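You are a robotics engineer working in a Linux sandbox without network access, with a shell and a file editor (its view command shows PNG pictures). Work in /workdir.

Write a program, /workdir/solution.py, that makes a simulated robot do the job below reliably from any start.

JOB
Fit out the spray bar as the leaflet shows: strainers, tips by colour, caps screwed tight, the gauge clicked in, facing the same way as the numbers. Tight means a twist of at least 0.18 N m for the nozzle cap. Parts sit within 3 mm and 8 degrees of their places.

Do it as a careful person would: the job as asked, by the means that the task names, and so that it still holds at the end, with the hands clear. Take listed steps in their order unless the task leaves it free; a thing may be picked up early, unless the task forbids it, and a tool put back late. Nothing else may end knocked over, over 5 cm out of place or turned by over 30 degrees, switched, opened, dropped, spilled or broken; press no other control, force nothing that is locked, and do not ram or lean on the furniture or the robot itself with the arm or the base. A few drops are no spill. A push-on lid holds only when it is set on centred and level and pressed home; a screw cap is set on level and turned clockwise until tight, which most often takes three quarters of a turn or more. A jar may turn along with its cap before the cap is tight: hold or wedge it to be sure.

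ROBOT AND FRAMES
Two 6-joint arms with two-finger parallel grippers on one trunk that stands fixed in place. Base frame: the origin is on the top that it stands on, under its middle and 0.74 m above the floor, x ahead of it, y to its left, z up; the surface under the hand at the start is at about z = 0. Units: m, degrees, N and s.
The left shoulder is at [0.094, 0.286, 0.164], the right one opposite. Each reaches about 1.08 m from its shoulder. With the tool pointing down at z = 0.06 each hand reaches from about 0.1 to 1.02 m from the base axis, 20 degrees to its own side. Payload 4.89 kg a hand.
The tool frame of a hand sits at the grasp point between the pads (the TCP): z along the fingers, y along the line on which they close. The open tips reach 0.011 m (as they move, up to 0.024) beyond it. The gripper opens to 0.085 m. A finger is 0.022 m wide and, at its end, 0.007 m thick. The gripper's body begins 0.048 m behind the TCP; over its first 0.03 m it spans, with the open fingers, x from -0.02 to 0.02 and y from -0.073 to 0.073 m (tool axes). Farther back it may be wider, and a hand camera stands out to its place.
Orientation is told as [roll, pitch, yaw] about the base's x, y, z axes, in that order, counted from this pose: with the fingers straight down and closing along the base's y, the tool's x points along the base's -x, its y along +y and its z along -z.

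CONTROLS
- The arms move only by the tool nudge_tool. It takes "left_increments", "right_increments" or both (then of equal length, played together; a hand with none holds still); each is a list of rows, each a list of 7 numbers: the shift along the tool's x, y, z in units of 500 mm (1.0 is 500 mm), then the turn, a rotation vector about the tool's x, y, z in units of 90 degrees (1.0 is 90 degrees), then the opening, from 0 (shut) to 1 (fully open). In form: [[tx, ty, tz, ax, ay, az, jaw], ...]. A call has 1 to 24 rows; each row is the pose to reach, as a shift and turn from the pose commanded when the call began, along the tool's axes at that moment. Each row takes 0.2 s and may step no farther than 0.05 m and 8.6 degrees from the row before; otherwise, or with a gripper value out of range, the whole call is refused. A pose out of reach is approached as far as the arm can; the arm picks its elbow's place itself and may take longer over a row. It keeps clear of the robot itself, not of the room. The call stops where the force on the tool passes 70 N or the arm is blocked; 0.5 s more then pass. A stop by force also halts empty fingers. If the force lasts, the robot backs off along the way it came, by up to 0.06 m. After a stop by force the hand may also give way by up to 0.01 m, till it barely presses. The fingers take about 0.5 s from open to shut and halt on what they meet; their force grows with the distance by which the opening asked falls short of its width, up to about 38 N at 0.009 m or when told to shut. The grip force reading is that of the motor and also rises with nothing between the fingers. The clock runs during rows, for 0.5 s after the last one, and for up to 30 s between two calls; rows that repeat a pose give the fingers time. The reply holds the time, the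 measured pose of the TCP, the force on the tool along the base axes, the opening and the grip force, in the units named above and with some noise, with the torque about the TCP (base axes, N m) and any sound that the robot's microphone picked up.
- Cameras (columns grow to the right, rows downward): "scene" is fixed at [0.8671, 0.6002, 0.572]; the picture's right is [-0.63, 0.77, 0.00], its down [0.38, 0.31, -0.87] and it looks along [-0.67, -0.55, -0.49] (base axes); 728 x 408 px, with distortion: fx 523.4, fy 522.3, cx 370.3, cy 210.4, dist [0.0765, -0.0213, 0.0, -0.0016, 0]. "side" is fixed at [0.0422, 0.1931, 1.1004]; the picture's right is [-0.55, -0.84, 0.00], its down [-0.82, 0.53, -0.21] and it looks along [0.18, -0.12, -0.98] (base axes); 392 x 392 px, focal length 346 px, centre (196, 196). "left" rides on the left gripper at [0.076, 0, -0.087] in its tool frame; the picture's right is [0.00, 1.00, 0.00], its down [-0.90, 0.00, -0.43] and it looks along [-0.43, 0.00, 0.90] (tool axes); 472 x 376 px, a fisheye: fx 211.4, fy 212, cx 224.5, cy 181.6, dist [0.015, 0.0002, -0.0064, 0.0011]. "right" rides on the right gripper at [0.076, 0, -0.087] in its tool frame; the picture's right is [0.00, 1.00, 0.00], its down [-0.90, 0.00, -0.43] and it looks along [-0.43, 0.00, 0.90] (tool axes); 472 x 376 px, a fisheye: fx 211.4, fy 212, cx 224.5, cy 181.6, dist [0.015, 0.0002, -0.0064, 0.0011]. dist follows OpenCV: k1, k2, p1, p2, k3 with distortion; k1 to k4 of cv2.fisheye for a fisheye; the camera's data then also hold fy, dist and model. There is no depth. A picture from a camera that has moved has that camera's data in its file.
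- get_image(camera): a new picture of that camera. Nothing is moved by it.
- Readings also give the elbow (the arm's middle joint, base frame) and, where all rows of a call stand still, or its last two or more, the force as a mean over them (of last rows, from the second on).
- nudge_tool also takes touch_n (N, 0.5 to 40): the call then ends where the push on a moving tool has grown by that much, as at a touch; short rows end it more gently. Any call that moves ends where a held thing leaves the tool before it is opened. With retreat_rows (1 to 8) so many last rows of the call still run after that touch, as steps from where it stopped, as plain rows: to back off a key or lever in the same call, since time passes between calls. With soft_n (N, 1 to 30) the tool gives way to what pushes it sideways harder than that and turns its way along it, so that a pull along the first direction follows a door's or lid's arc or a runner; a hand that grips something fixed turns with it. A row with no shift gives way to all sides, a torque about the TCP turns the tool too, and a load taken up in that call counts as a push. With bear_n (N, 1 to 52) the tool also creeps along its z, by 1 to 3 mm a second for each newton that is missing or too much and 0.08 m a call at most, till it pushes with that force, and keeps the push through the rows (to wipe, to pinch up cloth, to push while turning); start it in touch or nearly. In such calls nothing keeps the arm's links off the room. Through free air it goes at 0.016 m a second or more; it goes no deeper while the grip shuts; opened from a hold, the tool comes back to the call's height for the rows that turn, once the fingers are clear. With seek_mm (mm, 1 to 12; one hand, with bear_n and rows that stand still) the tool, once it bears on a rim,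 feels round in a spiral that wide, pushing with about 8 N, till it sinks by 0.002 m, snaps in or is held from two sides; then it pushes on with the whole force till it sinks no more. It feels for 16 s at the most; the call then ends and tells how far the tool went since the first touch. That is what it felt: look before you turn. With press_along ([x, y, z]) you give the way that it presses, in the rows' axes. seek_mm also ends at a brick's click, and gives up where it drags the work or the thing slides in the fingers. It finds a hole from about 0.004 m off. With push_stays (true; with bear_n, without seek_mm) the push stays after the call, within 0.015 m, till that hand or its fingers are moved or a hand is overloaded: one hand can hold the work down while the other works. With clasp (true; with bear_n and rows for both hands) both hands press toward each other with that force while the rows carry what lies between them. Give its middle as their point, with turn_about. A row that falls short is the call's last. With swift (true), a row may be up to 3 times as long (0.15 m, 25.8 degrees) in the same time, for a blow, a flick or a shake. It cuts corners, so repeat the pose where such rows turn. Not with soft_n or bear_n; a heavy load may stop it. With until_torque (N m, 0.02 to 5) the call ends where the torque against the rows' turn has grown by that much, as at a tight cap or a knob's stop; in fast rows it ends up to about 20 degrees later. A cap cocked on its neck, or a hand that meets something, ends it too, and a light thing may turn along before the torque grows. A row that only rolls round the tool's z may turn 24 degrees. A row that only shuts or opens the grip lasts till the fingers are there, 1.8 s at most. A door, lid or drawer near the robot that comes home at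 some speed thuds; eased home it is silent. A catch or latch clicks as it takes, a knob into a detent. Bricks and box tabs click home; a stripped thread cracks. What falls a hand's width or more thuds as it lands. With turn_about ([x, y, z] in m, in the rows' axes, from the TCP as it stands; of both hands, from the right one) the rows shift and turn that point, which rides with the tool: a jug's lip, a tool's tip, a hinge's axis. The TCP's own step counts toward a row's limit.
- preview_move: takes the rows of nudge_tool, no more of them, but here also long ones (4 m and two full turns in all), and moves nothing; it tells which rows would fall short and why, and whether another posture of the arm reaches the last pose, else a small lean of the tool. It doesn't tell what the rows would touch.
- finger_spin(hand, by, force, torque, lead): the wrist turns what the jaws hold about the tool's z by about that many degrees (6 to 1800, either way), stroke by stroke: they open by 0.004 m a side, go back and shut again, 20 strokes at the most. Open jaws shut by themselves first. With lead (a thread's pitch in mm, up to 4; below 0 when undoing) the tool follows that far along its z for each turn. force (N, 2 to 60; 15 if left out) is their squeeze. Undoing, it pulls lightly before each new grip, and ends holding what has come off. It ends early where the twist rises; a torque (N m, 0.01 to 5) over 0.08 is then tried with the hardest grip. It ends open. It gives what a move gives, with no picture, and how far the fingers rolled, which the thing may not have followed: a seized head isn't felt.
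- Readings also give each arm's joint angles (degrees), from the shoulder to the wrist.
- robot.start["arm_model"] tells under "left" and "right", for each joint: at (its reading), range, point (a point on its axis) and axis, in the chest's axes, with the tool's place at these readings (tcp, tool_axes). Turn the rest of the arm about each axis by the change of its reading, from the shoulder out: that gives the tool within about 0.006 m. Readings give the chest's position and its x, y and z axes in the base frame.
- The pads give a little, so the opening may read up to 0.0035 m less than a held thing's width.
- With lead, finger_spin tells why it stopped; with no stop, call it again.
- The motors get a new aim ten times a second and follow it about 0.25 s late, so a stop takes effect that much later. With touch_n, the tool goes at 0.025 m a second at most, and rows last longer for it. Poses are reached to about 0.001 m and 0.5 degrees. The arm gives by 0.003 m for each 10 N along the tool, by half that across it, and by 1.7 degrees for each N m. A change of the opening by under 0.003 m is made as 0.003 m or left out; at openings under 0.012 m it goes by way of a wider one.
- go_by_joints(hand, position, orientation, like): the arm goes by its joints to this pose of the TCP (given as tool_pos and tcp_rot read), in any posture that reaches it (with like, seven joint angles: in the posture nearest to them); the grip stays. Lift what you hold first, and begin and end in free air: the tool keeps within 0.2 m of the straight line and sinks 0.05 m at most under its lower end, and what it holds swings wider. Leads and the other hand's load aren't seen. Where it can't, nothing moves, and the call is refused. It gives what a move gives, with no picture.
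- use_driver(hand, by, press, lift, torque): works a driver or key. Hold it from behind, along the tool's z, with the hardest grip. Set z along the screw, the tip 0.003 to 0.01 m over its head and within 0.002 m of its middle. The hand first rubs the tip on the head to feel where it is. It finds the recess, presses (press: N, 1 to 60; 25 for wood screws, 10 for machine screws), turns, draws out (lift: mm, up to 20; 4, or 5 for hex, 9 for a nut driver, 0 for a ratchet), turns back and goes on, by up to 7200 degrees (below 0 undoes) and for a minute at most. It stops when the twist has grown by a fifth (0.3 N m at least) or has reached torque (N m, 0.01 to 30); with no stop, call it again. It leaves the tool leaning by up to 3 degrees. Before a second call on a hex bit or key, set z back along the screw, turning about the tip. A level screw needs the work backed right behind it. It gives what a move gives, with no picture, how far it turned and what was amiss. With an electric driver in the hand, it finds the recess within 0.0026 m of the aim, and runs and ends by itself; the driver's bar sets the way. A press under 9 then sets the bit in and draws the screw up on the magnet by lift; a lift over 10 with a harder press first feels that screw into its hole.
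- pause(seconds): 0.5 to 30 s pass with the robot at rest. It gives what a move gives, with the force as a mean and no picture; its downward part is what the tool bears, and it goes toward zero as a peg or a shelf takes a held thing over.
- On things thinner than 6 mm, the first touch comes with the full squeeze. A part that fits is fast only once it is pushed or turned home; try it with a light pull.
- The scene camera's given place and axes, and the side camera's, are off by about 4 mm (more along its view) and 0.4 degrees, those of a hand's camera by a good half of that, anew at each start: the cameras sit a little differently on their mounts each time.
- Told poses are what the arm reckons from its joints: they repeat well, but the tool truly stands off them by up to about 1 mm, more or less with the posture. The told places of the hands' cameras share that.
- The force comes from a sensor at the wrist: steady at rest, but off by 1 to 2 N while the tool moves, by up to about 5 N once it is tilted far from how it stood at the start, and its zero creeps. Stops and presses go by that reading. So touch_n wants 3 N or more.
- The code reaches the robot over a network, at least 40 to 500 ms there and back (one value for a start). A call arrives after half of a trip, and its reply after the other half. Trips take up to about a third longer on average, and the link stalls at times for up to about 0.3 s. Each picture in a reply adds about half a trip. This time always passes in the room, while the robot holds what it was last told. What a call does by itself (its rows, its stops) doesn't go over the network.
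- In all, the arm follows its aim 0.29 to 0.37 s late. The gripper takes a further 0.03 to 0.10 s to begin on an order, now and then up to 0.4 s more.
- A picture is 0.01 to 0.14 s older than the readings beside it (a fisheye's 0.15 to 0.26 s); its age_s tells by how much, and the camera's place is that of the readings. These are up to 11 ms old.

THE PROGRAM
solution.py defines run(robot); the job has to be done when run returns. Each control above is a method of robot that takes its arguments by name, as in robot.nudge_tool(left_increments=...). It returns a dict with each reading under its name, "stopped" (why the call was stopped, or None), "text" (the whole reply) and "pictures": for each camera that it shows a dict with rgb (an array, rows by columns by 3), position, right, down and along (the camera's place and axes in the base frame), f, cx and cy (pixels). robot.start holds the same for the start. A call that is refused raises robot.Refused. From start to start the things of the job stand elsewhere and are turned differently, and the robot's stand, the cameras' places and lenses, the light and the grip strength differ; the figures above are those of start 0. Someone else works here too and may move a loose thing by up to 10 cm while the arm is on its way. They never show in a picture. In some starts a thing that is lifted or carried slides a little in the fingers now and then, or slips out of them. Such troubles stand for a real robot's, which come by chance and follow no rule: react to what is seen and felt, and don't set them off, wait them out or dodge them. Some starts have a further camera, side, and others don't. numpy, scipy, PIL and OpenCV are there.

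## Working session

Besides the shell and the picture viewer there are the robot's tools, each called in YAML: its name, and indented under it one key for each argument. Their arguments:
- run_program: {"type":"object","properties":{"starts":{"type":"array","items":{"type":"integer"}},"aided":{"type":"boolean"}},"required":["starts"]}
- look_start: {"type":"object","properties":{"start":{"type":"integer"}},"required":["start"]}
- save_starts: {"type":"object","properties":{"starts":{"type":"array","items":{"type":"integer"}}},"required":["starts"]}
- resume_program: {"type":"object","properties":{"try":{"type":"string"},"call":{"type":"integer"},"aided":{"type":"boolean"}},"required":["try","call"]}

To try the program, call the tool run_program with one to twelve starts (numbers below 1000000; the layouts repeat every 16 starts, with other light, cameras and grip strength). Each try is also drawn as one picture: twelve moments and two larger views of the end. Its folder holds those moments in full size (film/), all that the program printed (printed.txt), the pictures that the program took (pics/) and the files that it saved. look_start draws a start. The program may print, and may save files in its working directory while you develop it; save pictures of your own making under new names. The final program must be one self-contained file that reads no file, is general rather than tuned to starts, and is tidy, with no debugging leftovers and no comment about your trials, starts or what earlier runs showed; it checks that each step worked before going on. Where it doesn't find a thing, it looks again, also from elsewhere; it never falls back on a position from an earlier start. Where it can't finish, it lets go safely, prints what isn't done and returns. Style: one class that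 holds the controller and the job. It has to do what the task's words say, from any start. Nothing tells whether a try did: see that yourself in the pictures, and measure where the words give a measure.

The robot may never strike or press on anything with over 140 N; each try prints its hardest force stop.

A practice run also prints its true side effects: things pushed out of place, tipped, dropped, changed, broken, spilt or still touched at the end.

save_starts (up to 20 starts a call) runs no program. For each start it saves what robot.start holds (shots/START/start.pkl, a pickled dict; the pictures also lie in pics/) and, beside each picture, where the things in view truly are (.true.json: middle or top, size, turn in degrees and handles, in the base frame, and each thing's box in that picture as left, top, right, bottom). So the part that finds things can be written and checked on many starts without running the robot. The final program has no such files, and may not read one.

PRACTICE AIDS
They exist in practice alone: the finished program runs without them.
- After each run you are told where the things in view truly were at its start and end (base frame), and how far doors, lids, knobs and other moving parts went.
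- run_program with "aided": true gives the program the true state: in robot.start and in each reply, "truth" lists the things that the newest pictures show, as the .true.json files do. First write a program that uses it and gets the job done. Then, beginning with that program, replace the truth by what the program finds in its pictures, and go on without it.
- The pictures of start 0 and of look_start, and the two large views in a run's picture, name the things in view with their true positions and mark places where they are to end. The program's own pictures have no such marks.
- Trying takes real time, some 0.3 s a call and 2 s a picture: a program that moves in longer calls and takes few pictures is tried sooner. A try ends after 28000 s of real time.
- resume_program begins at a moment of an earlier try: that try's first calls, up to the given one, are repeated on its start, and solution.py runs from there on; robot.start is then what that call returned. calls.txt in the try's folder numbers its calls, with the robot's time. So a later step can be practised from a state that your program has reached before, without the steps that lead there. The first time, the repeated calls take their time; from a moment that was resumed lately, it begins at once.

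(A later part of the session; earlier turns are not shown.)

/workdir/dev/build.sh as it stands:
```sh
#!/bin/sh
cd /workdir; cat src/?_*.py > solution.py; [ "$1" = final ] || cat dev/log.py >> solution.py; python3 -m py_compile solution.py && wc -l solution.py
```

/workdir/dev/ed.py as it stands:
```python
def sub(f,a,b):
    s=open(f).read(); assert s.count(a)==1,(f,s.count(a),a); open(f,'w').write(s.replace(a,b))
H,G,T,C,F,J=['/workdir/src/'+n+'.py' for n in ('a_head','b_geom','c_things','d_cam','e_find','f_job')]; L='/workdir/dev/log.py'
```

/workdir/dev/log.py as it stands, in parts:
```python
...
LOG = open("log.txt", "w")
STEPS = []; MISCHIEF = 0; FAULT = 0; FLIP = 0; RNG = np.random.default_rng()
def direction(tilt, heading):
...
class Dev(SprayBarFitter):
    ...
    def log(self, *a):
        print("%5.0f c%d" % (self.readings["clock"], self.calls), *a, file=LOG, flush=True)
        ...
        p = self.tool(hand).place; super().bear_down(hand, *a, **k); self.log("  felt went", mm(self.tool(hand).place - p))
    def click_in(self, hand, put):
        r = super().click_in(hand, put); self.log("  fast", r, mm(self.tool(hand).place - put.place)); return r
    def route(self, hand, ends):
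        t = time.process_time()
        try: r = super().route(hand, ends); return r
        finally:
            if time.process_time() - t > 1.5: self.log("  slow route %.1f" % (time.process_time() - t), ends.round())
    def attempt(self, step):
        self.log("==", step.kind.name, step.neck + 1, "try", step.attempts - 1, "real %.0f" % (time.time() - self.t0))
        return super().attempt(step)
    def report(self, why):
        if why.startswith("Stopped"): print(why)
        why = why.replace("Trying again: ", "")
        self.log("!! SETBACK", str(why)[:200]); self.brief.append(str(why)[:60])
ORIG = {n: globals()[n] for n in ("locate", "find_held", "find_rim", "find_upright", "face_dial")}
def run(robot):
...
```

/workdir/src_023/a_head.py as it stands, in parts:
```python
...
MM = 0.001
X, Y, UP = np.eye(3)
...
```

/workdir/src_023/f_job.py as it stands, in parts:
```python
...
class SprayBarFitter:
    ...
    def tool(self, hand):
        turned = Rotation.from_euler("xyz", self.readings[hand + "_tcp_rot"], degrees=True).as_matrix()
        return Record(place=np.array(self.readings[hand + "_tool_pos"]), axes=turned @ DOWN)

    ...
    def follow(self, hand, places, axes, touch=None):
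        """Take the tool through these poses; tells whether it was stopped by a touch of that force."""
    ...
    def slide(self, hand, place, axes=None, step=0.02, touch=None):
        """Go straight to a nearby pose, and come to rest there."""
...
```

```bash
cd /workdir && for f in runs/02[023]_*/log.txt; do echo -n "$(dirname $f | cut -c6-): "; awk '/== gauge/{g=1} g&&/plan/{p=$0} g&&/held d/{h=$0} g&&/upright socket/{u=$0} g&&/lowered short/&&h{split(p,a," "); printf "[%s %s %s] ", a[8],a[10],a[11]; sub(/.*held d/,"",h); sub(/TRUE.*/,"",h); printf "%s short %s ", h,$5; h=""} g&&/felt went/{printf "%s%s%s ", $5,","$6",",$7} g&&/snap/{printf "SNAP "} g&&/SETBACK/{printf "!! "}' $f; echo; done | cut -c1-330
```

```text
020_start64: [lean-50 tilt 40>50]  (0.1 -0.0 0.0) turn [ 0.   0.1 -0. ] m0.96 tilt 0.2  short 10.8 SNAP (0.2,-0.3,-15.4) !! !! !! !! !! !! !! !! !! !! !! !! !! !! !! 
020_start65: [lean-40 tilt 50>57]  (0.0 0.0 0.0) turn [-0.  0.  0.] m0.95 tilt 0.1  short 12.9 SNAP (1.2,-1.5,-13.0) 
020_start66: [lean-50 tilt 40>50]  (0.0 0.0 0.0) turn [0. 0. 0.] m0.00 tilt 0.1  short 12.7 SNAP (0.4,0.7,-11.3) 
020_start67: [lean0 tilt 15>15]  (0.0 -0.0 0.0) turn [0. 0. 0.] m0.80 tilt 0.4  short 10.6 SNAP (0.7,-0.3,-11.3) !! !! !! !! !! !! !! !! !! !! !! !! !! !! !! 
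020_start68: 
020_start69: !! [lean-30 tilt 60>33]  (0.1 -0.1 0.1) turn [ 0.1  0.1 -0.1] m0.94 tilt 0.4  short 13.6 SNAP (1.2,0.2,-13.4) !! !! !! !! !! !! !! !! !! !! !! !! !! !! 
020_start71: [lean-40 tilt 50>48]  (0.2 0.1 0.1) turn [ 0.1  0.2 -0.1] m0.94 tilt 0.2  short 11.9 SNAP (0.5,0.2,-11.1) 
020_start73: [lean-50 tilt 40>52]  (0.0 0.0 0.0) turn [0. 0. 0.] m0.00 tilt 0.2  short 16.9 SNAP (2.8,-0.3,-14.3) !! !! !! !! !! !! !! !! !! !! !! !! !! !! !! 
020_start74: [lean-40 tilt 50>42]  (0.1 -0.1 0.1) turn [ 0.1  0.1 -0.1] m0.95 tilt 0.1  short 14.3 (1.3,0.2,-0.9) (1.4,-1.2,-8.4) !! !! [lean-50 tilt 40>50]  (0.0 0.0 0.0) turn [0. 0. 0.] m0.00 tilt 0.4  short 16.5 (2.9,-6.5,-5.8) (4.1,-6.4,-14.2) !! [lean-50 tilt 40>52]  (0.0 0.0 0.0) turn [0. 0. 0.] m0.00 tilt 0.2  short 14.5 
020_start76: [lean-40 tilt 50>40]  (0.0 0.0 0.0) turn [0. 0. 0.] m0.00 tilt 0.3  short 15.2 SNAP (1.2,0.8,-12.9) 
020_start77: [lean-50 tilt 40>50]  (0.0 0.0 0.0) turn [0. 0. 0.] m0.00 tilt 0.5  short 16.2 SNAP (1.3,0.2,-14.4) 
020_start78: [lean-40 tilt 50>42]  (0.1 -0.0 0.0) turn [ 0.1  0.1 -0.1] m0.95 tilt 0.2  short 11.2 SNAP (0.8,0.0,-11.2) !! !! !! !! !! !! !! !! !! !! !! !! !! !! !! 
022_start70: !! !! !! !! !! !! !! !! !! !! !! !! !! !! !! 
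022_start72: [lean-40 tilt 50>42]  (0.2 -0.1 0.1) turn [ 0.   0.2 -0. ] m0.95 tilt 0.2  short 11.0 SNAP (0.5,-0.1,-12.2) 
022_start75: [lean-50 tilt 40>56]  (0.1 0.1 0.1) turn [ 0.1  0.1 -0.1] m0.95 tilt 0.2  short 13.9 SNAP (1.0,-0.1,-13.7) 
022_start79: !! !! !! !! !! !! !! !! !! !! !! !! !! !! !! 
022_start80: [lean-50 tilt 40>50]  (0.1 0.0 0.1) turn [-0.   0.1  0. ] m0.95 tilt 0.4  short 14.2 (-3.7,-0.3,-4.1) !! [lean30 tilt 60>30]  (0.2 0.0 0.1) turn [-0.   0.2  0. ] m0.94 tilt 0.8  short 10.4 SNAP (0.1,-0.1,-13.0) 
022_start83: [lean0 tilt 15>15]  (0.0 -0.0 0.0) turn [0.1 0.1 0. ] m0.78 tilt 0.6  short 12.9 SNAP (0.8,0.0,-14.4) 
022_start84: [lean-40 tilt 50>57]  (0.0 -0.1 0.0) turn [ 0.  0. -0.] m0.96 tilt 0.3  short 12.5 SNAP (0.7,0.4,-12.5) 
022_start85: [lean-40 tilt 50>48]  (0.0 -0.0 0.0) turn [ 0.  0. -0.] m0.95 tilt 0.1  short 10.9 SNAP (0.5,0.3,-11.6) 
022_start89: [lean-30 tilt 60>33]  (0.1 -0.0 0.1) turn [-0.   0.2  0. ] m0.93 tilt 0.2  short 11.9 SNAP (0.8,0.7,-11.6) 
022_start90: 
022_start92: [lean-30 tilt 60>33]  (0.0 -0.0 0.0) turn [ 0.  0. -0.] m0.95 tilt 0.1  short 10.0 SNAP (1.2,0.9,-10.5) 
022_start94: 
023_start100: [lean-40 tilt 50>57]  (0.1 -0.2 0.1) turn [ 0.   0.1 -0. ] m0.95 tilt 0.4  short 10.6 SNAP (1.1,1.3,-10.6) 
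023_start101: [lean-40 tilt 50>48]  (-0.0 -0.1 -0.0) turn [ 0.3 -0.  -0.3] m0.90 tilt 0.6  short 13.5 (2.8,-4.2,-3.3) (4.0,-3.2,-2.5) !! [lean-50 tilt 40>56]  (-0.0 0.0 -0.0) turn [-0.1  0.   0.1] m0.96 tilt 0.5  short 11.5 SNAP (0.4,-0.4,-11.9) 
023_start102: !! [lean-40 tilt 50>48]  (0.0 0.0 0.0) turn [-0.  0.  0.] m0.96 tilt 0.3  short 10.6 SNAP (0.9,-0.2,-11.1) 
023_start103: [lean-40 tilt 50>48]  (0.1 0.1 0.1) turn [ 0.1  0.1 -0.1] m0.94 tilt 0.0  short 13.7 SNAP (0.3,0.2,-13.4) 
023_start104: [lean-50 tilt 40>52]  (0.1 -0.0 0.1) turn [ 0.   0.1 -0. ] m0.96 tilt 0.5  short 10.9 SNAP (0.5,-0.3,-11.5) 
023_start105: [lean-30 tilt 60>33]  (0.1 -0.0 0.1) turn [ 0.   0.1 -0. ] m0.94 tilt 0.2  short 10.9 SNAP (0.3,0.4,-11.7) 
023_start106: [lean-40 tilt 50>42]  (0.1 -0.0 0.1) turn [-0.   0.1  0. ] m0.95 tilt 0.3  short 12.1 SNAP (0.4,-0.1,-11.9) 
023_start107: [lean-50 tilt 40>56]  (0.0 0.0 0.0) turn [ 0.  0. -0.] m0.95 tilt 0.1  short 12.5 SNAP (-0.1,-0.6,-12.8) 
023_start96: [lean-50 tilt 40>50]  (0.0 -0.0 0.0) turn [ 0.  0. -0.] m0.96 tilt 0.1  short 11.7 SNAP (0.3,0.0,-13.3) 
023_start97: [lean-40 tilt 50>57]  (0.1 0.1 0.1) turn [-0.   0.1  0. ] m0.95 tilt 0.1  short 12.4 SNAP (1.2,-0.8,-12.1) 
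023_start98: [lean-30 tilt 60>33]  (0.0 -0.0 0.0) turn [ 0.  0. -0.] m0.95 tilt 0.3  short 14.0 (0.6,0.5,-1.9) (2.6,-2.6,-14.7) !! [lean-50 tilt 40>56]  (0.1 0.1 0.1) turn [-0.   0.1  0. ] m0.96 tilt 0.3  short 14.5 (0.4,1.9,-2.2) (0.2,0.0,-0.4) SNAP (-1.1,0.5,-14.8) 
023_start99: [lean0 tilt 15>15]  (0.0 -0.0 0.0) turn [ 0.  0. -0.] m0.79 tilt 0.1  short 10.5 SNAP (0.5,0.1,-12.3) 
```

```bash
cd /workdir && ls -d src_*; for v in src_013 src_014 src_015; do [ -d $v ] && { echo "## $v"; grep -A22 "def click_in\|def feel_in" $v/f_job.py | head -50; }; done 2>/dev/null | cut -c1-160 | head -120; for f in runs/01[345]_*/log.txt; do echo -n "$(dirname $f | cut -c6-): "; awk '/== gauge/{g=1} g&&/held d/{h=1} g&&/lowered short/&&h{printf " | short %s ", $5; h=""} g&&/went since/{s=$0; sub(/.*hand\): /,"",s); sub(/;.*/,"",s); printf "<%s> ", substr(s,1,30)} g&&/felt went/{printf "%s%s%s ", $5,","$6",",$7} g&&/snap/{printf "SNAP "} g&&/SETBACK/{printf "!! "}' $f; echo; done | cut -c1-300
```

```text
src_013
src_014
src_015
src_020
src_022
src_023
## src_013
    def feel_in(self, hand, kind):
        """Feel round for the hole under the held part, and push it in."""
        down = -self.tool(hand).axes[2]
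        self.nudge(hand, np.zeros((2, 3)), np.zeros((2, 3)), bear_n=kind.push, seek_mm=kind.seek, press_along=down.tolist())

    def set_aside(self, hand, goal=None, like=None):
        """Set the held part down on a free spot of the table."""
        hold = self.held[hand]
        goal = goal or next((stage for stage in self.stages(hold.kind) if self.rate(hand, stage, [hold])), None)
        if not goal:
            raise RuntimeError(f"there is nowhere to set the {hold.kind.name} down")
        self.lower(hand, goal, like)
        self.let_go(hand)
        self.loose.insert(0, goal)

    def mount(self, hand, goal, like):
        """Put the held part on its seat, and see that it is there."""
        kind, seat = goal.kind, goal.seat
        short = self.lower(hand, goal, like)
        if not (self.holds_fast(hand) if kind is GAUGE else short < kind.home - kind.seat):
            raise RuntimeError(f"the {kind.name} doesn't go in")
        tool = self.tool(hand)
        self.let_go(hand)
## src_014
    def feel_in(self, hand, kind):
        """Feel round for the hole under the held part, and push it in."""
        down = -self.tool(hand).axes[2]
        self.nudge(hand, STILL, STILL, bear_n=kind.push, seek_mm=kind.seek, press_along=down.tolist())

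    def holds_fast(self, hand):
        """Whether the gauge was heard to click in, or else withstands a light pull."""
        if "snap" in self.readings["text"]:
            return True
        return self.slide(hand, self.tool(hand).place + UP * 0.005, step=0.0005, touch=5)

    def reach_over(self, goal):
        """A hand, the nearer one if it can, and its pose for gripping a part on its seat; a cap from straight above."""
        holds = [hold for hold in self.holds[goal.kind.name]
                 if hold.mounts and hold.cost == 0 and (hold.lean == 0 or goal.kind is not CAP)]
        for hand in sorted(HANDS, key=lambda name: norm(self.tool(name).place - goal.place)):
            picks = self.rate(hand, goal, holds, goal.seat, like=self.tool(hand).axes)
            if picks:
                self.park(OTHER[hand])
                return hand, min(picks, key=lambda pick: pick.cost)
        raise RuntimeError(f"the place of the {goal.kind.name} is out of reach")

    def is_seated(self, goal):
## src_015
    def feel_in(self, hand, kind):
        """Feel round for the hole under the held part, and push it in."""
        down = -self.tool(hand).axes[2]
        self.nudge(hand, STILL, STILL, bear_n=kind.push, seek_mm=kind.seek, press_along=down.tolist())

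    def holds_fast(self, hand):
        """Whether the gauge was heard to click in, or else withstands a light pull."""
        if "snap" in self.readings["text"]:
            return True
        return self.slide(hand, self.tool(hand).place + UP * 0.005, step=0.0005, touch=5)

    def reach_over(self, goal):
        """A hand, the nearer one if it can, and its pose for gripping a part on its seat; a cap from straight above."""
        holds = [hold for hold in self.holds[goal.kind.name]
                 if hold.mounts and hold.cost == 0 and (hold.lean == 0 or goal.kind is not CAP)]
        for hand in sorted(HANDS, key=lambda name: norm(self.tool(name).place - goal.place)):
            picks = self.rate(hand, goal, holds, goal.seat, like=self.tool(hand).axes)
            if picks:
                self.park(OTHER[hand])
                return hand, min(picks, key=lambda pick: pick.cost)
        raise RuntimeError(f"the place of the {goal.kind.name} is out of reach")

    def is_seated(self, goal):
013_start17: <it sank and bears again, or is> SNAP (-0.7,0.1,-14.2)  | short -3.2 
013_start18: 
013_start19: <it sank and bears again, or is> SNAP (0.2,-0.7,-11.9)  | short -2.1 
013_start20: 
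013_start22: 
013_start23: 
013_start25: <it sank and bears again, or is> SNAP (1.5,-0.1,-17.5)  | short -1.0 
013_start27: <it sank and bears again, or is> SNAP (0.7,-0.1,-11.1)  | short 0.6 
013_start28: 
013_start29: <it sank and bears again, or is> SNAP (0.2,0.5,-13.5)  | short -1.4 
013_start30: <it sank and bears again, or is> SNAP (1.6,0.0,-11.2)  | short -0.0 
013_start31: 
014_start32: 
014_start34: 
014_start35: 
014_start36: 
014_start37: 
014_start38: 
014_start39: 
014_start40: 
014_start42: 
014_start43: 
014_start44: 
014_start47: 
015_start48: 
015_start49:  | short 13.4 <it sank and bears again, or is> SNAP (-0.8,0.9,-15.1) 
015_start50:  | short 12.9 <it sank and bears again, or is> SNAP (0.8,-0.3,-11.4) 
015_start51:  | short 10.6 <it sank and bears again, or is> SNAP (0.4,0.4,-11.3) 
015_start52:  | short 13.2 < 1038 c341     >  the right to> (0.0,-0.1,-7.5) 
015_start53:  | short 11.2 < 1249 c403     >  the right to> (0.8,-7.3,-7.5) 
015_start54:  | short 12.5 <it sank and bears again, or is> SNAP (-0.3,-0.7,-15.7) 
015_start55:  | short 12.4 <it sank and bears again, or is> (1.8,0.0,-8.7) 
015_start56:  | short 9.6 <it sank and bears again, or is> SNAP (-0.5,0.5,-14.1) 
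015_start59:  | short 11.6 <it sank and bears again, or is> SNAP (1.1,-0.1,-11.7) 
015_start62: !! !! !! !! !! !! !! !! !! !! !! !! !! !! !! 
015_start63:  | short 12.1 <it sank and bears again, or is> SNAP (-0.2,-0.5,-14.0) 
```

```bash
cd /workdir && sed -n 205,245p runs/023_start102/log.txt | cut -c1-220; grep -h "passed its limit" runs/*/log.txt | cut -c1-200; grep -l "passed its limit" runs/*/log.txt
```

```text
 1039 c383     > the twist at the wrist rose to the torque asked for fingers rolled: 372.0|strokes: 5 F [0.0, -0.2, 0.0] op 0.0499
 1078 c383   spun 720 (372.0, True) (300.2 85.3 94.5)
 1081 c384 == cap 2 try 0 real 2070
 1081 c384   plan right c5.0(3.7 1.0 0.3) lean40 w33 tilt 40>40 
 1089 c388   inspect p107-108 [[-9, 100, -58], [-10, -81, -57]] base 53
 1089 c388   locate cap (183.2 -382.3 9.8) t0 h0 m0.99 
 1089 c388   plan right c4.9(3.6 1.0 0.3) lean40 w33 tilt 40>40 
 1098 c391   closed op 33.3 off (0.5 0.1 -0.5)
 1108 c396   inspect p109-110 [[-9, -61, -57], [-9, 40, -58]] base 27
 1108 c396   held d (0.0 0.0 0.1) turn [ 0. -0.  0.] m0.87 tilt 0.1 
 1108 c396   upright mounted tip (300.4 19.4 84.0) m0.92 d (0.7 0.1 0.2) 
 1119 c400     > stopped in row 9 (right hand): TOUCH on   F [-0.5, -0.6, 1.3] op 0.0333
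 1122 c400   lowered short 0.1 F [-0.5, -0.6, 1.3]
 1132 c406   inspect p111-112 [[-15, -80, -60], [-15, 99, -59]] base 52
 1132 c406   upright mounted cap (299.9 19.1 78.8) m0.92 d (-0.1 -0.3 -0.2) 
 1141 c409   closed op 33.3 off (-0.2 0.1 0.2)
 1141 c410     >  fingers rolled: 720.0|strokes: 6 F [-0.2, 0.6, 0.1] op 0.0499
 1194 c410   spun 720 (720.0, False) (300.1 19.8 95.2)
 1194 c411     > the force on the tool passed its limit at 70 N (the readings are from after the stop);  fingers rolled: 340.0|strokes: 3 F [-0.3, 0.0, -0.2] op 0.0333
 1221 c411   spun 720 (340.0, False) (300.5 20.0 94.0)
 1221 c412     > the twist at the wrist rose to the torque asked for fingers rolled: 28.0|strokes: 2 F [-0.5, 0.1, 0.0] op 0.0499
 1235 c412   spun 720 (28.0, True) (300.5 20.0 93.8)
 1237 c413 == cap 3 try 0 real 2392
 1237 c413   plan right c3.4(1.8 0.6 1.0) lean30 w33 tilt 30>30 
 1246 c417   inspect p113-114 [[-11, -80, -59], [-9, 100, -59]] base 52
 1246 c417   locate cap (129.9 -230.4 17.9) t0 h0 m0.98 
 1246 c417   plan right c3.3(1.6 0.6 1.1) lean30 w33 tilt 30>30 
 1256 c420   closed op 34.1 off (0.3 -0.7 0.5)
 1264 c425   inspect p115-116 [[-11, 60, -59], [-10, -40, -59]] base 27
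 1264 c425   held d (-0.0 0.0 0.0) turn [ 0. -0.  0.] m0.87 tilt 0.1 
 1264 c425   upright mounted tip (301.4 -44.4 83.6) m0.95 d (1.0 0.3 -0.2) 
 1275 c429     > stopped in row 9 (right hand): TOUCH on   F [-0.1, -0.6, 0.4] op 0.0341
 1277 c429   lowered short 0.6 F [-0.1, -0.6, 0.4]
 1287 c435   inspect p117-118 [[-16, -80, -60], [-15, 100, -60]] base 52
 1287 c435   upright mounted cap (300.8 -45.2 78.8) m0.97 d (-0.1 -0.7 -0.2) 
 1297 c438   closed op 34.1 off (-0.4 -0.7 0.2)
 1297 c439     >  fingers rolled: 720.0|strokes: 5 F [-0.3, 0.1, 0.3] op 0.0507
 1339 c439   spun 720 (720.0, False) (300.4 -45.0 95.0)
 1339 c440     > the twist at the wrist rose to the torque asked for fingers rolled: 359.0|strokes: 4 F [-0.6, 0.2, -0.2] op 0.0512
 1376 c440   spun 720 (359.0, True) (300.3 -44.8 93.4)
 1378 c441 == cap 4 try 0 real 2628
  367 c149     > stopped in row 20 (right hand): the force on the tool passed its limit at 73 N (the readings are from after the stop);  stops so far: 1, the hardest at 73 N F [0.6, -1.4, 1.6] op 0.02
  372 c149 !! SETBACK stopped in row 20 (right hand): the force on the tool passed its limit at 73 N (the readings are from after the stop); the commanded pose is now the measured one.
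  568 c241     > stopped in row 6 (right hand): the force on the tool passed its limit at 74 N (the readings are from after the stop);  stops so far: 1, the hardest at 74 N F [-3.4, 3.8, 2.0] op 0.023
  570 c241 !! SETBACK stopped in row 6 (right hand): the force on the tool passed its limit at 74 N (the readings are from after the stop); the commanded pose is now the measured one.
  290 c134     > stopped in row 16 (right hand): the force on the tool passed its limit at 70 N (the readings are from after the stop);  stops so far: 1, the hardest at 70 N F [0.2, -0.5, 1.1] op 0.02
  294 c134 !! SETBACK stopped in row 16 (right hand): the force on the tool passed its limit at 70 N (the readings are from after the stop); the commanded pose is now the measured one.
 1194 c411     > the force on the tool passed its limit at 70 N (the readings are from after the stop);  fingers rolled: 340.0|strokes: 3 F [-0.3, 0.0, -0.2] op 0.0333
runs/015_start49/log.txt
runs/020_start76/log.txt
runs/020_start78/log.txt
runs/023_start102/log.txt
```

```bash
cd /workdir && cp dev/log.py dev/log_023.py; cat > /tmp/e1.py <<'EOF'
exec(open('dev/ed.py').read())
sub(L,'STEPS = [];','STEPS = [12]; PROBE = 1;')
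sub(L,'''    def click_in(self, hand, put):
''','''    def click_in(self, hand, put):
        if PROBE:
            top = self.tool(hand).place[2] - put.place[2]; H = np.zeros((7, 7)); log = self.log; self.log = lambda *a: None
            for i, j in product(range(7), range(7)):
                place = put.place + np.array([i - 3, j - 3, 0]) * MM
                here = self.tool(hand).place
                self.follow(hand, np.array([[*here[:2], put.place[2] + 0.0185], place + UP * 0.0185, place + UP * 0.0185]), np.array([put.axes] * 3))
                self.slide(hand, place + UP * 0.004, put.axes, step=0.0008, touch=5)
                H[i, j] = (self.tool(hand).place[2] - put.place[2]) / MM
            self.log = log
            self.log("MAP", H.round(1).tolist(), "axes", put.axes.T.round(3).tolist())
            here = self.tool(hand).place; i, j = np.unravel_index(H.argmin(), H.shape); put.place = put.place + np.array([i - 3, j - 3, 0]) * MM
            self.follow(hand, np.array([[*here[:2], put.place[2] + 0.0185], put.place + UP * 0.0185, put.place + UP * 0.0185]), np.array([put.axes] * 3))
            self.slide(hand, put.place, put.axes, step=0.0008, touch=5)
''')
EOF
python /tmp/e1.py; dev/build.sh
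```

```text
1591 solution.py
```

run_program:
  starts: [98,101,74,80,103,96,99,73,107,65]
  aided: true

```text
start 98: the program ran to its end; ended at 331 s after 136 calls; force stops 0; side effects: none; picture: runs/024_start98/film.png
truly, at the start (base frame, m): nozzle strainer middle [0.097, 0.239, 0.017], turned -56.0 degrees; spray tip middle [0.381, 0.15, 0.012], turned -75.0 degrees; nozzle strainer middle [0.123, 0.199, 0.017], turned -56.0 degrees; spray tip middle [0.227, 0.328, 0.012], turned -75.0 degrees; nozzle strainer middle [0.15, 0.159, 0.017], turned -56.0 degrees; spray tip middle [0.275, 0.095, 0.012], turned -76.0 degrees; nozzle strainer middle [0.2, 0.066, 0.008], turned -168.0 degrees; spray tip middle [0.356, 0.266, 0.012], turned 128.0 degrees; nozzle cap middle [0.363, -0.261, 0.01], turned -19.0 degrees; nozzle cap middle [0.171, -0.37, 0.018], turned 167.0 degrees; nozzle cap middle [0.239, -0.348, 0.018], turned -72.0 degrees; nozzle cap middle [0.478, -0.417, 0.01], turned 72.0 degrees; pressure gauge middle [0.434, -0.273, 0.011], turned 16.0 degrees; leaflet middle [0.596, -0.154, 0.133], turned -91.0 degrees; black tip block middle [0.295, 0.245, 0.006], turned -90.0 degrees; blue gauge block middle [0.375, -0.37, 0.011], turned -90.0 degrees
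truly, at the end (base frame, m): nozzle strainer middle [0.097, 0.239, 0.017], turned -56.0 degrees; spray tip middle [0.381, 0.15, 0.012], turned -75.0 degrees; nozzle strainer middle [0.123, 0.199, 0.017], turned -56.0 degrees; spray tip middle [0.227, 0.328, 0.012], turned -75.0 degrees; nozzle strainer middle [0.15, 0.159, 0.017], turned -56.0 degrees; spray tip middle [0.275, 0.095, 0.012], turned -76.0 degrees; nozzle strainer middle [0.2, 0.066, 0.008], turned -168.0 degrees; spray tip middle [0.356, 0.266, 0.012], turned 128.0 degrees; nozzle cap middle [0.363, -0.261, 0.01], turned -19.0 degrees; nozzle cap middle [0.171, -0.37, 0.018], turned 167.0 degrees; nozzle cap middle [0.239, -0.348, 0.018], turned -72.0 degrees; nozzle cap middle [0.478, -0.417, 0.01], turned 72.0 degrees; pressure gauge middle [0.25, -0.222, 0.095], turned -91.0 degrees; blue gauge block middle [0.375, -0.37, 0.011], turned -90.0 degrees; white kitting board middle [0.206, -0.377, 0.006], turned -94.0 degrees; black tip block middle [0.295, 0.245, 0.006], turned -90.0 degrees
left 0 setbacks 0

start 101: the program ran to its end; ended at 316 s after 135 calls; force stops 0; side effects: none; picture: runs/024_start101/film.png
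truly, at the start (base frame, m): nozzle strainer middle [0.301, 0.429, 0.012], turned -154.0 degrees; spray tip middle [0.278, 0.175, 0.012], turned -33.0 degrees; nozzle strainer middle [0.276, 0.225, 0.012], turned 97.0 degrees; spray tip middle [0.532, 0.358, 0.012], turned -78.0 degrees; nozzle strainer middle [0.16, 0.247, 0.017], turned -68.0 degrees; spray tip middle [0.424, 0.225, 0.012], turned 74.0 degrees; nozzle strainer middle [0.177, 0.202, 0.017], turned -68.0 degrees; spray tip middle [0.542, 0.271, 0.012], turned -39.0 degrees; nozzle cap middle [0.201, -0.289, 0.018], turned -117.0 degrees; nozzle cap middle [0.181, -0.364, 0.018], turned 69.0 degrees; nozzle cap middle [0.288, -0.265, 0.01], turned 21.0 degrees; nozzle cap middle [0.414, -0.431, 0.01], turned -103.0 degrees; pressure gauge middle [0.557, -0.336, 0.011], turned 125.0 degrees; leaflet middle [0.583, 0.014, 0.133], turned -83.0 degrees; blue gauge block middle [0.425, -0.32, 0.011], turned -90.0 degrees; black tip block middle [0.345, 0.295, 0.006], turned -90.0 degrees
truly, at the end (base frame, m): nozzle strainer middle [0.301, 0.429, 0.012], turned -154.0 degrees; spray tip middle [0.278, 0.175, 0.012], turned -33.0 degrees; nozzle strainer middle [0.276, 0.225, 0.012], turned 97.0 degrees; spray tip middle [0.532, 0.358, 0.012], turned -78.0 degrees; nozzle strainer middle [0.16, 0.247, 0.017], turned -68.0 degrees; spray tip middle [0.424, 0.225, 0.012], turned 74.0 degrees; nozzle strainer middle [0.177, 0.202, 0.017], turned -68.0 degrees; spray tip middle [0.542, 0.271, 0.012], turned -39.0 degrees; nozzle cap middle [0.201, -0.289, 0.018], turned -117.0 degrees; nozzle cap middle [0.181, -0.364, 0.018], turned 69.0 degrees; nozzle cap middle [0.288, -0.265, 0.01], turned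 21.0 degrees; nozzle cap middle [0.414, -0.431, 0.01], turned -103.0 degrees; pressure gauge middle [0.3, -0.173, 0.095], turned -90.0 degrees; blue gauge block middle [0.425, -0.32, 0.011], turned -90.0 degrees; black tip block middle [0.345, 0.295, 0.006], turned -90.0 degrees; white kitting board middle [0.215, -0.331, 0.006], turned -117.0 degrees
left 0 setbacks 0

start 74: the program ran to its end; ended at 305 s after 135 calls; force stops 0; side effects: none; picture: runs/024_start74/film.png
truly, at the start (base frame, m): nozzle strainer middle [0.237, 0.4, 0.012], turned 81.0 degrees; spray tip middle [0.44, 0.253, 0.012], turned -30.0 degrees; nozzle strainer middle [0.259, 0.306, 0.012], turned -111.0 degrees; spray tip middle [0.294, 0.397, 0.012], turned 79.0 degrees; nozzle strainer middle [0.144, 0.204, 0.017], turned -83.0 degrees; spray tip middle [0.392, 0.134, 0.012], turned 82.0 degrees; nozzle strainer middle [0.239, 0.164, 0.012], turned -84.0 degrees; spray tip middle [0.41, 0.315, 0.012], turned -130.0 degrees; nozzle cap middle [0.102, -0.195, 0.01], turned -18.0 degrees; nozzle cap middle [0.167, -0.344, 0.01], turned -54.0 degrees; nozzle cap middle [0.328, -0.262, 0.01], turned 85.0 degrees; nozzle cap middle [0.334, -0.381, 0.018], turned -58.0 degrees; pressure gauge middle [0.406, -0.193, 0.011], turned 42.0 degrees; leaflet middle [0.612, 0.04, 0.133], turned -92.0 degrees; blue gauge block middle [0.425, -0.32, 0.011], turned -90.0 degrees; black tip block middle [0.345, 0.295, 0.006], turned -90.0 degrees
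truly, at the end (base frame, m): nozzle strainer middle [0.237, 0.4, 0.012], turned 81.0 degrees; spray tip middle [0.44, 0.253, 0.012], turned -30.0 degrees; nozzle strainer middle [0.259, 0.306, 0.012], turned -111.0 degrees; spray tip middle [0.294, 0.397, 0.012], turned 79.0 degrees; nozzle strainer middle [0.144, 0.204, 0.017], turned -83.0 degrees; spray tip middle [0.392, 0.134, 0.012], turned 82.0 degrees; nozzle strainer middle [0.239, 0.164, 0.012], turned -84.0 degrees; spray tip middle [0.41, 0.315, 0.012], turned -130.0 degrees; nozzle cap middle [0.102, -0.195, 0.01], turned -18.0 degrees; nozzle cap middle [0.167, -0.344, 0.01], turned -54.0 degrees; nozzle cap middle [0.328, -0.262, 0.01], turned 85.0 degrees; nozzle cap middle [0.334, -0.381, 0.018], turned -58.0 degrees; pressure gauge middle [0.3, -0.172, 0.095], turned -90.0 degrees; blue gauge block middle [0.425, -0.32, 0.011], turned -90.0 degrees; white kitting board middle [0.304, -0.349, 0.006], turned -91.0 degrees; black tip block middle [0.345, 0.295, 0.006], turned -90.0 degrees
left 0 setbacks 0

start 80: the program ran to its end; ended at 287 s after 134 calls; force stops 0; side effects: none; picture: runs/024_start80/film.png
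truly, at the start (base frame, m): nozzle strainer middle [0.185, 0.381, 0.012], turned -31.0 degrees; spray tip middle [0.345, 0.271, 0.018], turned -90.0 degrees; nozzle strainer middle [0.396, 0.356, 0.012], turned 11.0 degrees; spray tip middle [0.321, 0.422, 0.009], turned 70.0 degrees; nozzle strainer middle [0.156, 0.131, 0.012], turned 176.0 degrees; spray tip middle [0.42, 0.239, 0.012], turned 71.0 degrees; nozzle strainer middle [0.182, 0.234, 0.012], turned 30.0 degrees; spray tip middle [0.495, 0.237, 0.012], turned 176.0 degrees; nozzle cap middle [0.182, -0.168, 0.01], turned 21.0 degrees; nozzle cap middle [0.199, -0.384, 0.018], turned -96.0 degrees; nozzle cap middle [0.277, -0.344, 0.018], turned -85.0 degrees; nozzle cap middle [0.259, -0.403, 0.018], turned -74.0 degrees; pressure gauge middle [0.449, -0.082, 0.011], turned 140.0 degrees; leaflet middle [0.641, 0.008, 0.133], turned -89.0 degrees; black tip block middle [0.345, 0.295, 0.006], turned -90.0 degrees; blue gauge block middle [0.425, -0.32, 0.011], turned -90.0 degrees
truly, at the end (base frame, m): nozzle strainer middle [0.185, 0.381, 0.012], turned -31.0 degrees; spray tip middle [0.345, 0.271, 0.018], turned -90.0 degrees; nozzle strainer middle [0.396, 0.356, 0.012], turned 11.0 degrees; spray tip middle [0.321, 0.422, 0.009], turned 70.0 degrees; nozzle strainer middle [0.156, 0.131, 0.012], turned 176.0 degrees; spray tip middle [0.42, 0.239, 0.012], turned 71.0 degrees; nozzle strainer middle [0.182, 0.234, 0.012], turned 30.0 degrees; spray tip middle [0.495, 0.237, 0.012], turned 176.0 degrees; nozzle cap middle [0.182, -0.168, 0.01], turned 21.0 degrees; nozzle cap middle [0.199, -0.384, 0.018], turned -96.0 degrees; nozzle cap middle [0.277, -0.344, 0.018], turned -85.0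 degrees; nozzle cap middle [0.259, -0.403, 0.018], turned -74.0 degrees; pressure gauge middle [0.3, -0.172, 0.095], turned -90.0 degrees; blue gauge block middle [0.425, -0.32, 0.011], turned -90.0 degrees; black tip block middle [0.345, 0.295, 0.006], turned -90.0 degrees; white kitting board middle [0.238, -0.364, 0.006], turned -107.0 degrees
left 0 setbacks 0

start 103: the program ran to its end; ended at 419 s after 167 calls; force stops 0; side effects: none; picture: runs/024_start103/film.png
truly, at the start (base frame, m): nozzle strainer middle [0.182, 0.319, 0.012], turned -113.0 degrees; spray tip middle [0.168, 0.044, 0.012], turned 176.0 degrees; nozzle strainer middle [0.14, 0.109, 0.012], turned 156.0 degrees; spray tip middle [0.243, 0.331, 0.012], turned 119.0 degrees; nozzle strainer middle [0.154, 0.198, 0.012], turned -85.0 degrees; spray tip middle [0.32, 0.106, 0.009], turned -91.0 degrees; nozzle strainer middle [0.129, 0.021, 0.012], turned -5.0 degrees; spray tip middle [0.417, 0.207, 0.009], turned 88.0 degrees; nozzle cap middle [0.075, -0.263, 0.01], turned -57.0 degrees; nozzle cap middle [0.273, -0.439, 0.018], turned -75.0 degrees; nozzle cap middle [0.336, -0.413, 0.018], turned -65.0 degrees; nozzle cap middle [0.362, -0.548, 0.01], turned 155.0 degrees; pressure gauge middle [0.539, -0.324, 0.011], turned -90.0 degrees; leaflet middle [0.582, -0.063, 0.133], turned -83.0 degrees; blue gauge block middle [0.425, -0.42, 0.011], turned -90.0 degrees; black tip block middle [0.359, 0.201, 0.006], turned -84.0 degrees
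truly, at the end (base frame, m): nozzle strainer middle [0.182, 0.319, 0.012], turned -113.0 degrees; spray tip middle [0.168, 0.044, 0.012], turned 176.0 degrees; nozzle strainer middle [0.14, 0.109, 0.012], turned 156.0 degrees; spray tip middle [0.243, 0.331, 0.012], turned 119.0 degrees; nozzle strainer middle [0.154, 0.198, 0.012], turned -85.0 degrees; spray tip middle [0.32, 0.106, 0.009], turned -91.0 degrees; nozzle strainer middle [0.129, 0.021, 0.012], turned -5.0 degrees; spray tip middle [0.417, 0.207, 0.009], turned 88.0 degrees; nozzle cap middle [0.075, -0.263, 0.01], turned -57.0 degrees; nozzle cap middle [0.273, -0.439, 0.018], turned -75.0 degrees; nozzle cap middle [0.336, -0.413, 0.018], turned -65.0 degrees; nozzle cap middle [0.362, -0.548, 0.01], turned 155.0 degrees; pressure gauge middle [0.3, -0.272, 0.095], turned -90.0 degrees; blue gauge block middle [0.425, -0.42, 0.011], turned -90.0 degrees; white kitting board middle [0.301, -0.406, 0.006], turned -86.0 degrees
left 0 setbacks 1

start 96: the program ran to its end; ended at 318 s after 134 calls; force stops 0; side effects: none; picture: runs/024_start96/film.png
truly, at the start (base frame, m): nozzle strainer middle [0.185, 0.381, 0.012], turned -31.0 degrees; spray tip middle [0.345, 0.271, 0.018], turned -90.0 degrees; nozzle strainer middle [0.396, 0.356, 0.012], turned 11.0 degrees; spray tip middle [0.321, 0.422, 0.009], turned 70.0 degrees; nozzle strainer middle [0.156, 0.131, 0.012], turned 176.0 degrees; spray tip middle [0.42, 0.239, 0.012], turned 71.0 degrees; nozzle strainer middle [0.182, 0.234, 0.012], turned 30.0 degrees; spray tip middle [0.495, 0.237, 0.012], turned 176.0 degrees; nozzle cap middle [0.182, -0.168, 0.01], turned 21.0 degrees; nozzle cap middle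 [0.199, -0.384, 0.018], turned -96.0 degrees; nozzle cap middle [0.277, -0.344, 0.018], turned -85.0 degrees; nozzle cap middle [0.259, -0.403, 0.018], turned -74.0 degrees; pressure gauge middle [0.449, -0.082, 0.011], turned 140.0 degrees; leaflet middle [0.641, 0.008, 0.133], turned -89.0 degrees; black tip block middle [0.345, 0.295, 0.006], turned -90.0 degrees; white strainer block middle [0.255, 0.295, 0.007], turned -90.0 degrees
truly, at the end (base frame, m): nozzle strainer middle [0.185, 0.381, 0.012], turned -31.0 degrees; spray tip middle [0.345, 0.271, 0.018], turned -90.0 degrees; nozzle strainer middle [0.396, 0.356, 0.012], turned 11.0 degrees; spray tip middle [0.321, 0.422, 0.009], turned 70.0 degrees; nozzle strainer middle [0.156, 0.131, 0.012], turned 176.0 degrees; spray tip middle [0.42, 0.239, 0.012], turned 71.0 degrees; nozzle strainer middle [0.182, 0.234, 0.012], turned 30.0 degrees; spray tip middle [0.495, 0.237, 0.012], turned 176.0 degrees; nozzle cap middle [0.182, -0.168, 0.01], turned 21.0 degrees; nozzle cap middle [0.199, -0.384, 0.018], turned -96.0 degrees; nozzle cap middle [0.277, -0.344, 0.018], turned -85.0 degrees; nozzle cap middle [0.259, -0.403, 0.018], turned -74.0 degrees; pressure gauge middle [0.3, -0.172, 0.095], turned -90.0 degrees; blue gauge block middle [0.425, -0.32, 0.011], turned -90.0 degrees; black tip block middle [0.345, 0.295, 0.006], turned -90.0 degrees; white kitting board middle [0.238, -0.364, 0.006], turned -107.0 degrees
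left 0 setbacks 0

start 99: the program ran to its end; ended at 342 s after 135 calls; force stops 0; side effects: none; picture: runs/024_start99/film.png
truly, at the start (base frame, m): nozzle strainer middle [0.18, 0.359, 0.012], turned -4.0 degrees; spray tip middle [0.439, 0.236, 0.018], turned -91.0 degrees; nozzle strainer middle [0.276, 0.296, 0.017], turned -94.0 degrees; spray tip middle [0.475, 0.333, 0.011], turned 67.0 degrees; nozzle strainer middle [0.272, 0.248, 0.017], turned -94.0 degrees; spray tip middle [0.357, 0.178, 0.012], turned 11.0 degrees; nozzle strainer middle [0.113, 0.147, 0.012], turned 3.0 degrees; spray tip middle [0.356, 0.247, 0.012], turned 23.0 degrees; nozzle cap middle [0.262, -0.199, 0.01], turned 21.0 degrees; nozzle cap middle [0.05, -0.26, 0.01], turned 106.0 degrees; nozzle cap middle [0.326, -0.345, 0.018], turned 85.0 degrees; nozzle cap middle [0.189, -0.461, 0.01], turned 129.0 degrees; pressure gauge middle [0.433, -0.374, 0.035], turned 92.0 degrees; leaflet middle [0.596, -0.026, 0.133], turned -86.0 degrees; black tip block middle [0.439, 0.26, 0.006], turned -91.0 degrees; white strainer block middle [0.274, 0.272, 0.007], turned -94.0 degrees
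truly, at the end (base frame, m): nozzle strainer middle [0.18, 0.359, 0.012], turned -4.0 degrees; spray tip middle [0.439, 0.236, 0.018], turned -91.0 degrees; nozzle strainer middle [0.276, 0.296, 0.017], turned -94.0 degrees; spray tip middle [0.475, 0.333, 0.011], turned 67.0 degrees; nozzle strainer middle [0.272, 0.248, 0.017], turned -94.0 degrees; spray tip middle [0.357, 0.178, 0.012], turned 11.0 degrees; nozzle strainer middle [0.113, 0.147, 0.012], turned 3.0 degrees; spray tip middle [0.356, 0.247, 0.012], turned 23.0 degrees; nozzle cap middle [0.262, -0.199, 0.01], turned 21.0 degrees; nozzle cap middle [0.05, -0.26, 0.01], turned 106.0 degrees; nozzle cap middle [0.326, -0.345, 0.018], turned 85.0 degrees; nozzle cap middle [0.189, -0.461, 0.01], turned 129.0 degrees; pressure gauge middle [0.3, -0.172, 0.095], turned -90.0 degrees; blue gauge block middle [0.425, -0.32, 0.011], turned -90.0 degrees; white kitting board middle [0.295, -0.32, 0.006], turned -90.0 degrees; black tip block middle [0.439, 0.26, 0.006], turned -91.0 degrees
left 0 setbacks 0

start 73: the program ran to its end; ended at 305 s after 136 calls; force stops 0; side effects: none; picture: runs/024_start73/film.png
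truly, at the start (base frame, m): nozzle strainer middle [0.35, 0.4, 0.012], turned -155.0 degrees; spray tip middle [0.308, 0.202, 0.018], turned -96.0 degrees; nozzle strainer middle [0.054, 0.295, 0.012], turned 42.0 degrees; spray tip middle [0.349, 0.47, 0.012], turned -100.0 degrees; nozzle strainer middle [0.064, 0.227, 0.012], turned 104.0 degrees; spray tip middle [0.303, 0.154, 0.018], turned -96.0 degrees; nozzle strainer middle [0.223, 0.176, 0.012], turned -21.0 degrees; spray tip middle [0.288, 0.45, 0.012], turned 163.0 degrees; nozzle cap middle [0.01, -0.224, 0.01], turned 122.0 degrees; nozzle cap middle [0.301, -0.482, 0.01], turned 26.0 degrees; nozzle cap middle [0.276, -0.289, 0.018], turned -68.0 degrees; nozzle cap middle [0.367, -0.398, 0.01], turned -115.0 degrees; pressure gauge middle [0.327, -0.211, 0.011], turned 29.0 degrees; leaflet middle [0.522, 0.065, 0.133], turned -79.0 degrees; black tip block middle [0.311, 0.226, 0.006], turned -96.0 degrees; blue gauge block middle [0.375, -0.32, 0.011], turned -90.0 degrees
truly, at the end (base frame, m): nozzle strainer middle [0.35, 0.4, 0.012], turned -155.0 degrees; spray tip middle [0.308, 0.202, 0.018], turned -96.0 degrees; nozzle strainer middle [0.054, 0.295, 0.012], turned 42.0 degrees; spray tip middle [0.349, 0.47, 0.012], turned -100.0 degrees; nozzle strainer middle [0.064, 0.227, 0.012], turned 104.0 degrees; spray tip middle [0.303, 0.154, 0.018], turned -96.0 degrees; nozzle strainer middle [0.223, 0.176, 0.012], turned -21.0 degrees; spray tip middle [0.288, 0.45, 0.012], turned 163.0 degrees; nozzle cap middle [0.01, -0.224, 0.01], turned 122.0 degrees; nozzle cap middle [0.301, -0.482, 0.01], turned 26.0 degrees; nozzle cap middle [0.276, -0.289, 0.018], turned -68.0 degrees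; nozzle cap middle [0.367, -0.398, 0.01], turned -115.0 degrees; pressure gauge middle [0.25, -0.172, 0.095], turned -90.0 degrees; blue gauge block middle [0.375, -0.319, 0.011], turned -90.0 degrees; white kitting board middle [0.245, -0.32, 0.006], turned -90.0 degrees
left 0 setbacks 0

start 107: the program ran to its end; ended at 308 s after 134 calls; force stops 0; side effects: none; picture: runs/024_start107/film.png
truly, at the start (base frame, m): nozzle strainer middle [0.405, 0.411, 0.012], turned -143.0 degrees; spray tip middle [0.41, 0.232, 0.009], turned 91.0 degrees; nozzle strainer middle [0.167, 0.153, 0.017], turned -97.0 degrees; spray tip middle [0.442, 0.333, 0.012], turned 145.0 degrees; nozzle strainer middle [0.215, 0.111, 0.008], turned 100.0 degrees; spray tip middle [0.371, 0.111, 0.012], turned 136.0 degrees; nozzle strainer middle [0.252, 0.17, 0.012], turned -61.0 degrees; spray tip middle [0.492, 0.267, 0.012], turned -34.0 degrees; nozzle cap middle [0.22, -0.332, 0.018], turned 8.0 degrees; nozzle cap middle [0.332, -0.501, 0.01], turned -129.0 degrees; nozzle cap middle [0.403, -0.268, 0.01], turned 50.0 degrees; nozzle cap middle [0.269, -0.384, 0.018], turned -71.0 degrees; pressure gauge middle [0.548, -0.31, 0.011], turned -39.0 degrees; leaflet middle [0.532, -0.006, 0.133], turned -88.0 degrees; blue gauge block middle [0.425, -0.37, 0.011], turned -90.0 degrees; black tip block middle [0.36, 0.267, 0.006], turned -93.0 degrees
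truly, at the end (base frame, m): nozzle strainer middle [0.405, 0.411, 0.012], turned -143.0 degrees; spray tip middle [0.41, 0.232, 0.009], turned 91.0 degrees; nozzle strainer middle [0.167, 0.153, 0.017], turned -97.0 degrees; spray tip middle [0.442, 0.333, 0.012], turned 145.0 degrees; nozzle strainer middle [0.215, 0.111, 0.008], turned 100.0 degrees; spray tip middle [0.371, 0.111, 0.012], turned 136.0 degrees; nozzle strainer middle [0.252, 0.17, 0.012], turned -61.0 degrees; spray tip middle [0.492, 0.267, 0.012], turned -34.0 degrees; nozzle cap middle [0.22, -0.332, 0.018], turned 8.0 degrees; nozzle cap middle [0.332, -0.501, 0.01], turned -129.0 degrees; nozzle cap middle [0.403, -0.268, 0.01], turned 50.0 degrees; nozzle cap middle [0.269, -0.384, 0.018], turned -71.0 degrees; pressure gauge middle [0.3, -0.222, 0.095], turned -90.0 degrees; blue gauge block middle [0.425, -0.37, 0.011], turned -90.0 degrees; white kitting board middle [0.246, -0.346, 0.006], turned -104.0 degrees; black tip block middle [0.36, 0.267, 0.006], turned -93.0 degrees
left 0 setbacks 0

start 65: the program ran to its end; ended at 584 s after 279 calls; force stops 0; side effects: none; picture: runs/024_start65/film.png
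truly, at the start (base frame, m): nozzle strainer middle [0.27, 0.512, 0.012], turned 139.0 degrees; spray tip middle [0.422, 0.351, 0.012], turned -45.0 degrees; nozzle strainer middle [0.106, 0.229, 0.012], turned -84.0 degrees; spray tip middle [0.349, 0.537, 0.012], turned 14.0 degrees; nozzle strainer middle [0.255, 0.321, 0.017], turned -90.0 degrees; spray tip middle [0.345, 0.273, 0.018], turned -90.0 degrees; nozzle strainer middle [0.191, 0.201, 0.012], turned -171.0 degrees; spray tip middle [0.398, 0.276, 0.012], turned 114.0 degrees; nozzle cap middle [0.216, -0.163, 0.018], turned 6.0 degrees; nozzle cap middle [0.191, -0.369, 0.01], turned -118.0 degrees; nozzle cap middle [0.282, -0.177, 0.018], turned -95.0 degrees; nozzle cap middle [0.259, -0.372, 0.01], turned 94.0 degrees; pressure gauge middle [0.488, -0.341, 0.011], turned 169.0 degrees; leaflet middle [0.539, 0.056, 0.133], turned -89.0 degrees; black tip block middle [0.345, 0.345, 0.006], turned -90.0 degrees; white strainer block middle [0.255, 0.345, 0.007], turned -90.0 degrees
truly, at the end (base frame, m): nozzle strainer middle [0.27, 0.512, 0.012], turned 139.0 degrees; spray tip middle [0.422, 0.351, 0.012], turned -45.0 degrees; nozzle strainer middle [0.106, 0.229, 0.012], turned -84.0 degrees; spray tip middle [0.349, 0.537, 0.012], turned 14.0 degrees; nozzle strainer middle [0.255, 0.321, 0.017], turned -90.0 degrees; spray tip middle [0.345, 0.273, 0.018], turned -90.0 degrees; nozzle strainer middle [0.191, 0.201, 0.012], turned -171.0 degrees; spray tip middle [0.398, 0.276, 0.012], turned 114.0 degrees; nozzle cap middle [0.216, -0.163, 0.018], turned 6.0 degrees; nozzle cap middle [0.191, -0.369, 0.01], turned -118.0 degrees; nozzle cap middle [0.282, -0.177, 0.018], turned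 -95.0 degrees; nozzle cap middle [0.259, -0.372, 0.01], turned 94.0 degrees; pressure gauge middle [0.3, -0.122, 0.095], turned -90.0 degrees; black tip block middle [0.345, 0.345, 0.006], turned -90.0 degrees; blue gauge block middle [0.425, -0.27, 0.011], turned -90.0 degrees; white strainer block middle [0.255, 0.345, 0.007], turned -90.0 degrees
left 0 setbacks 2
```

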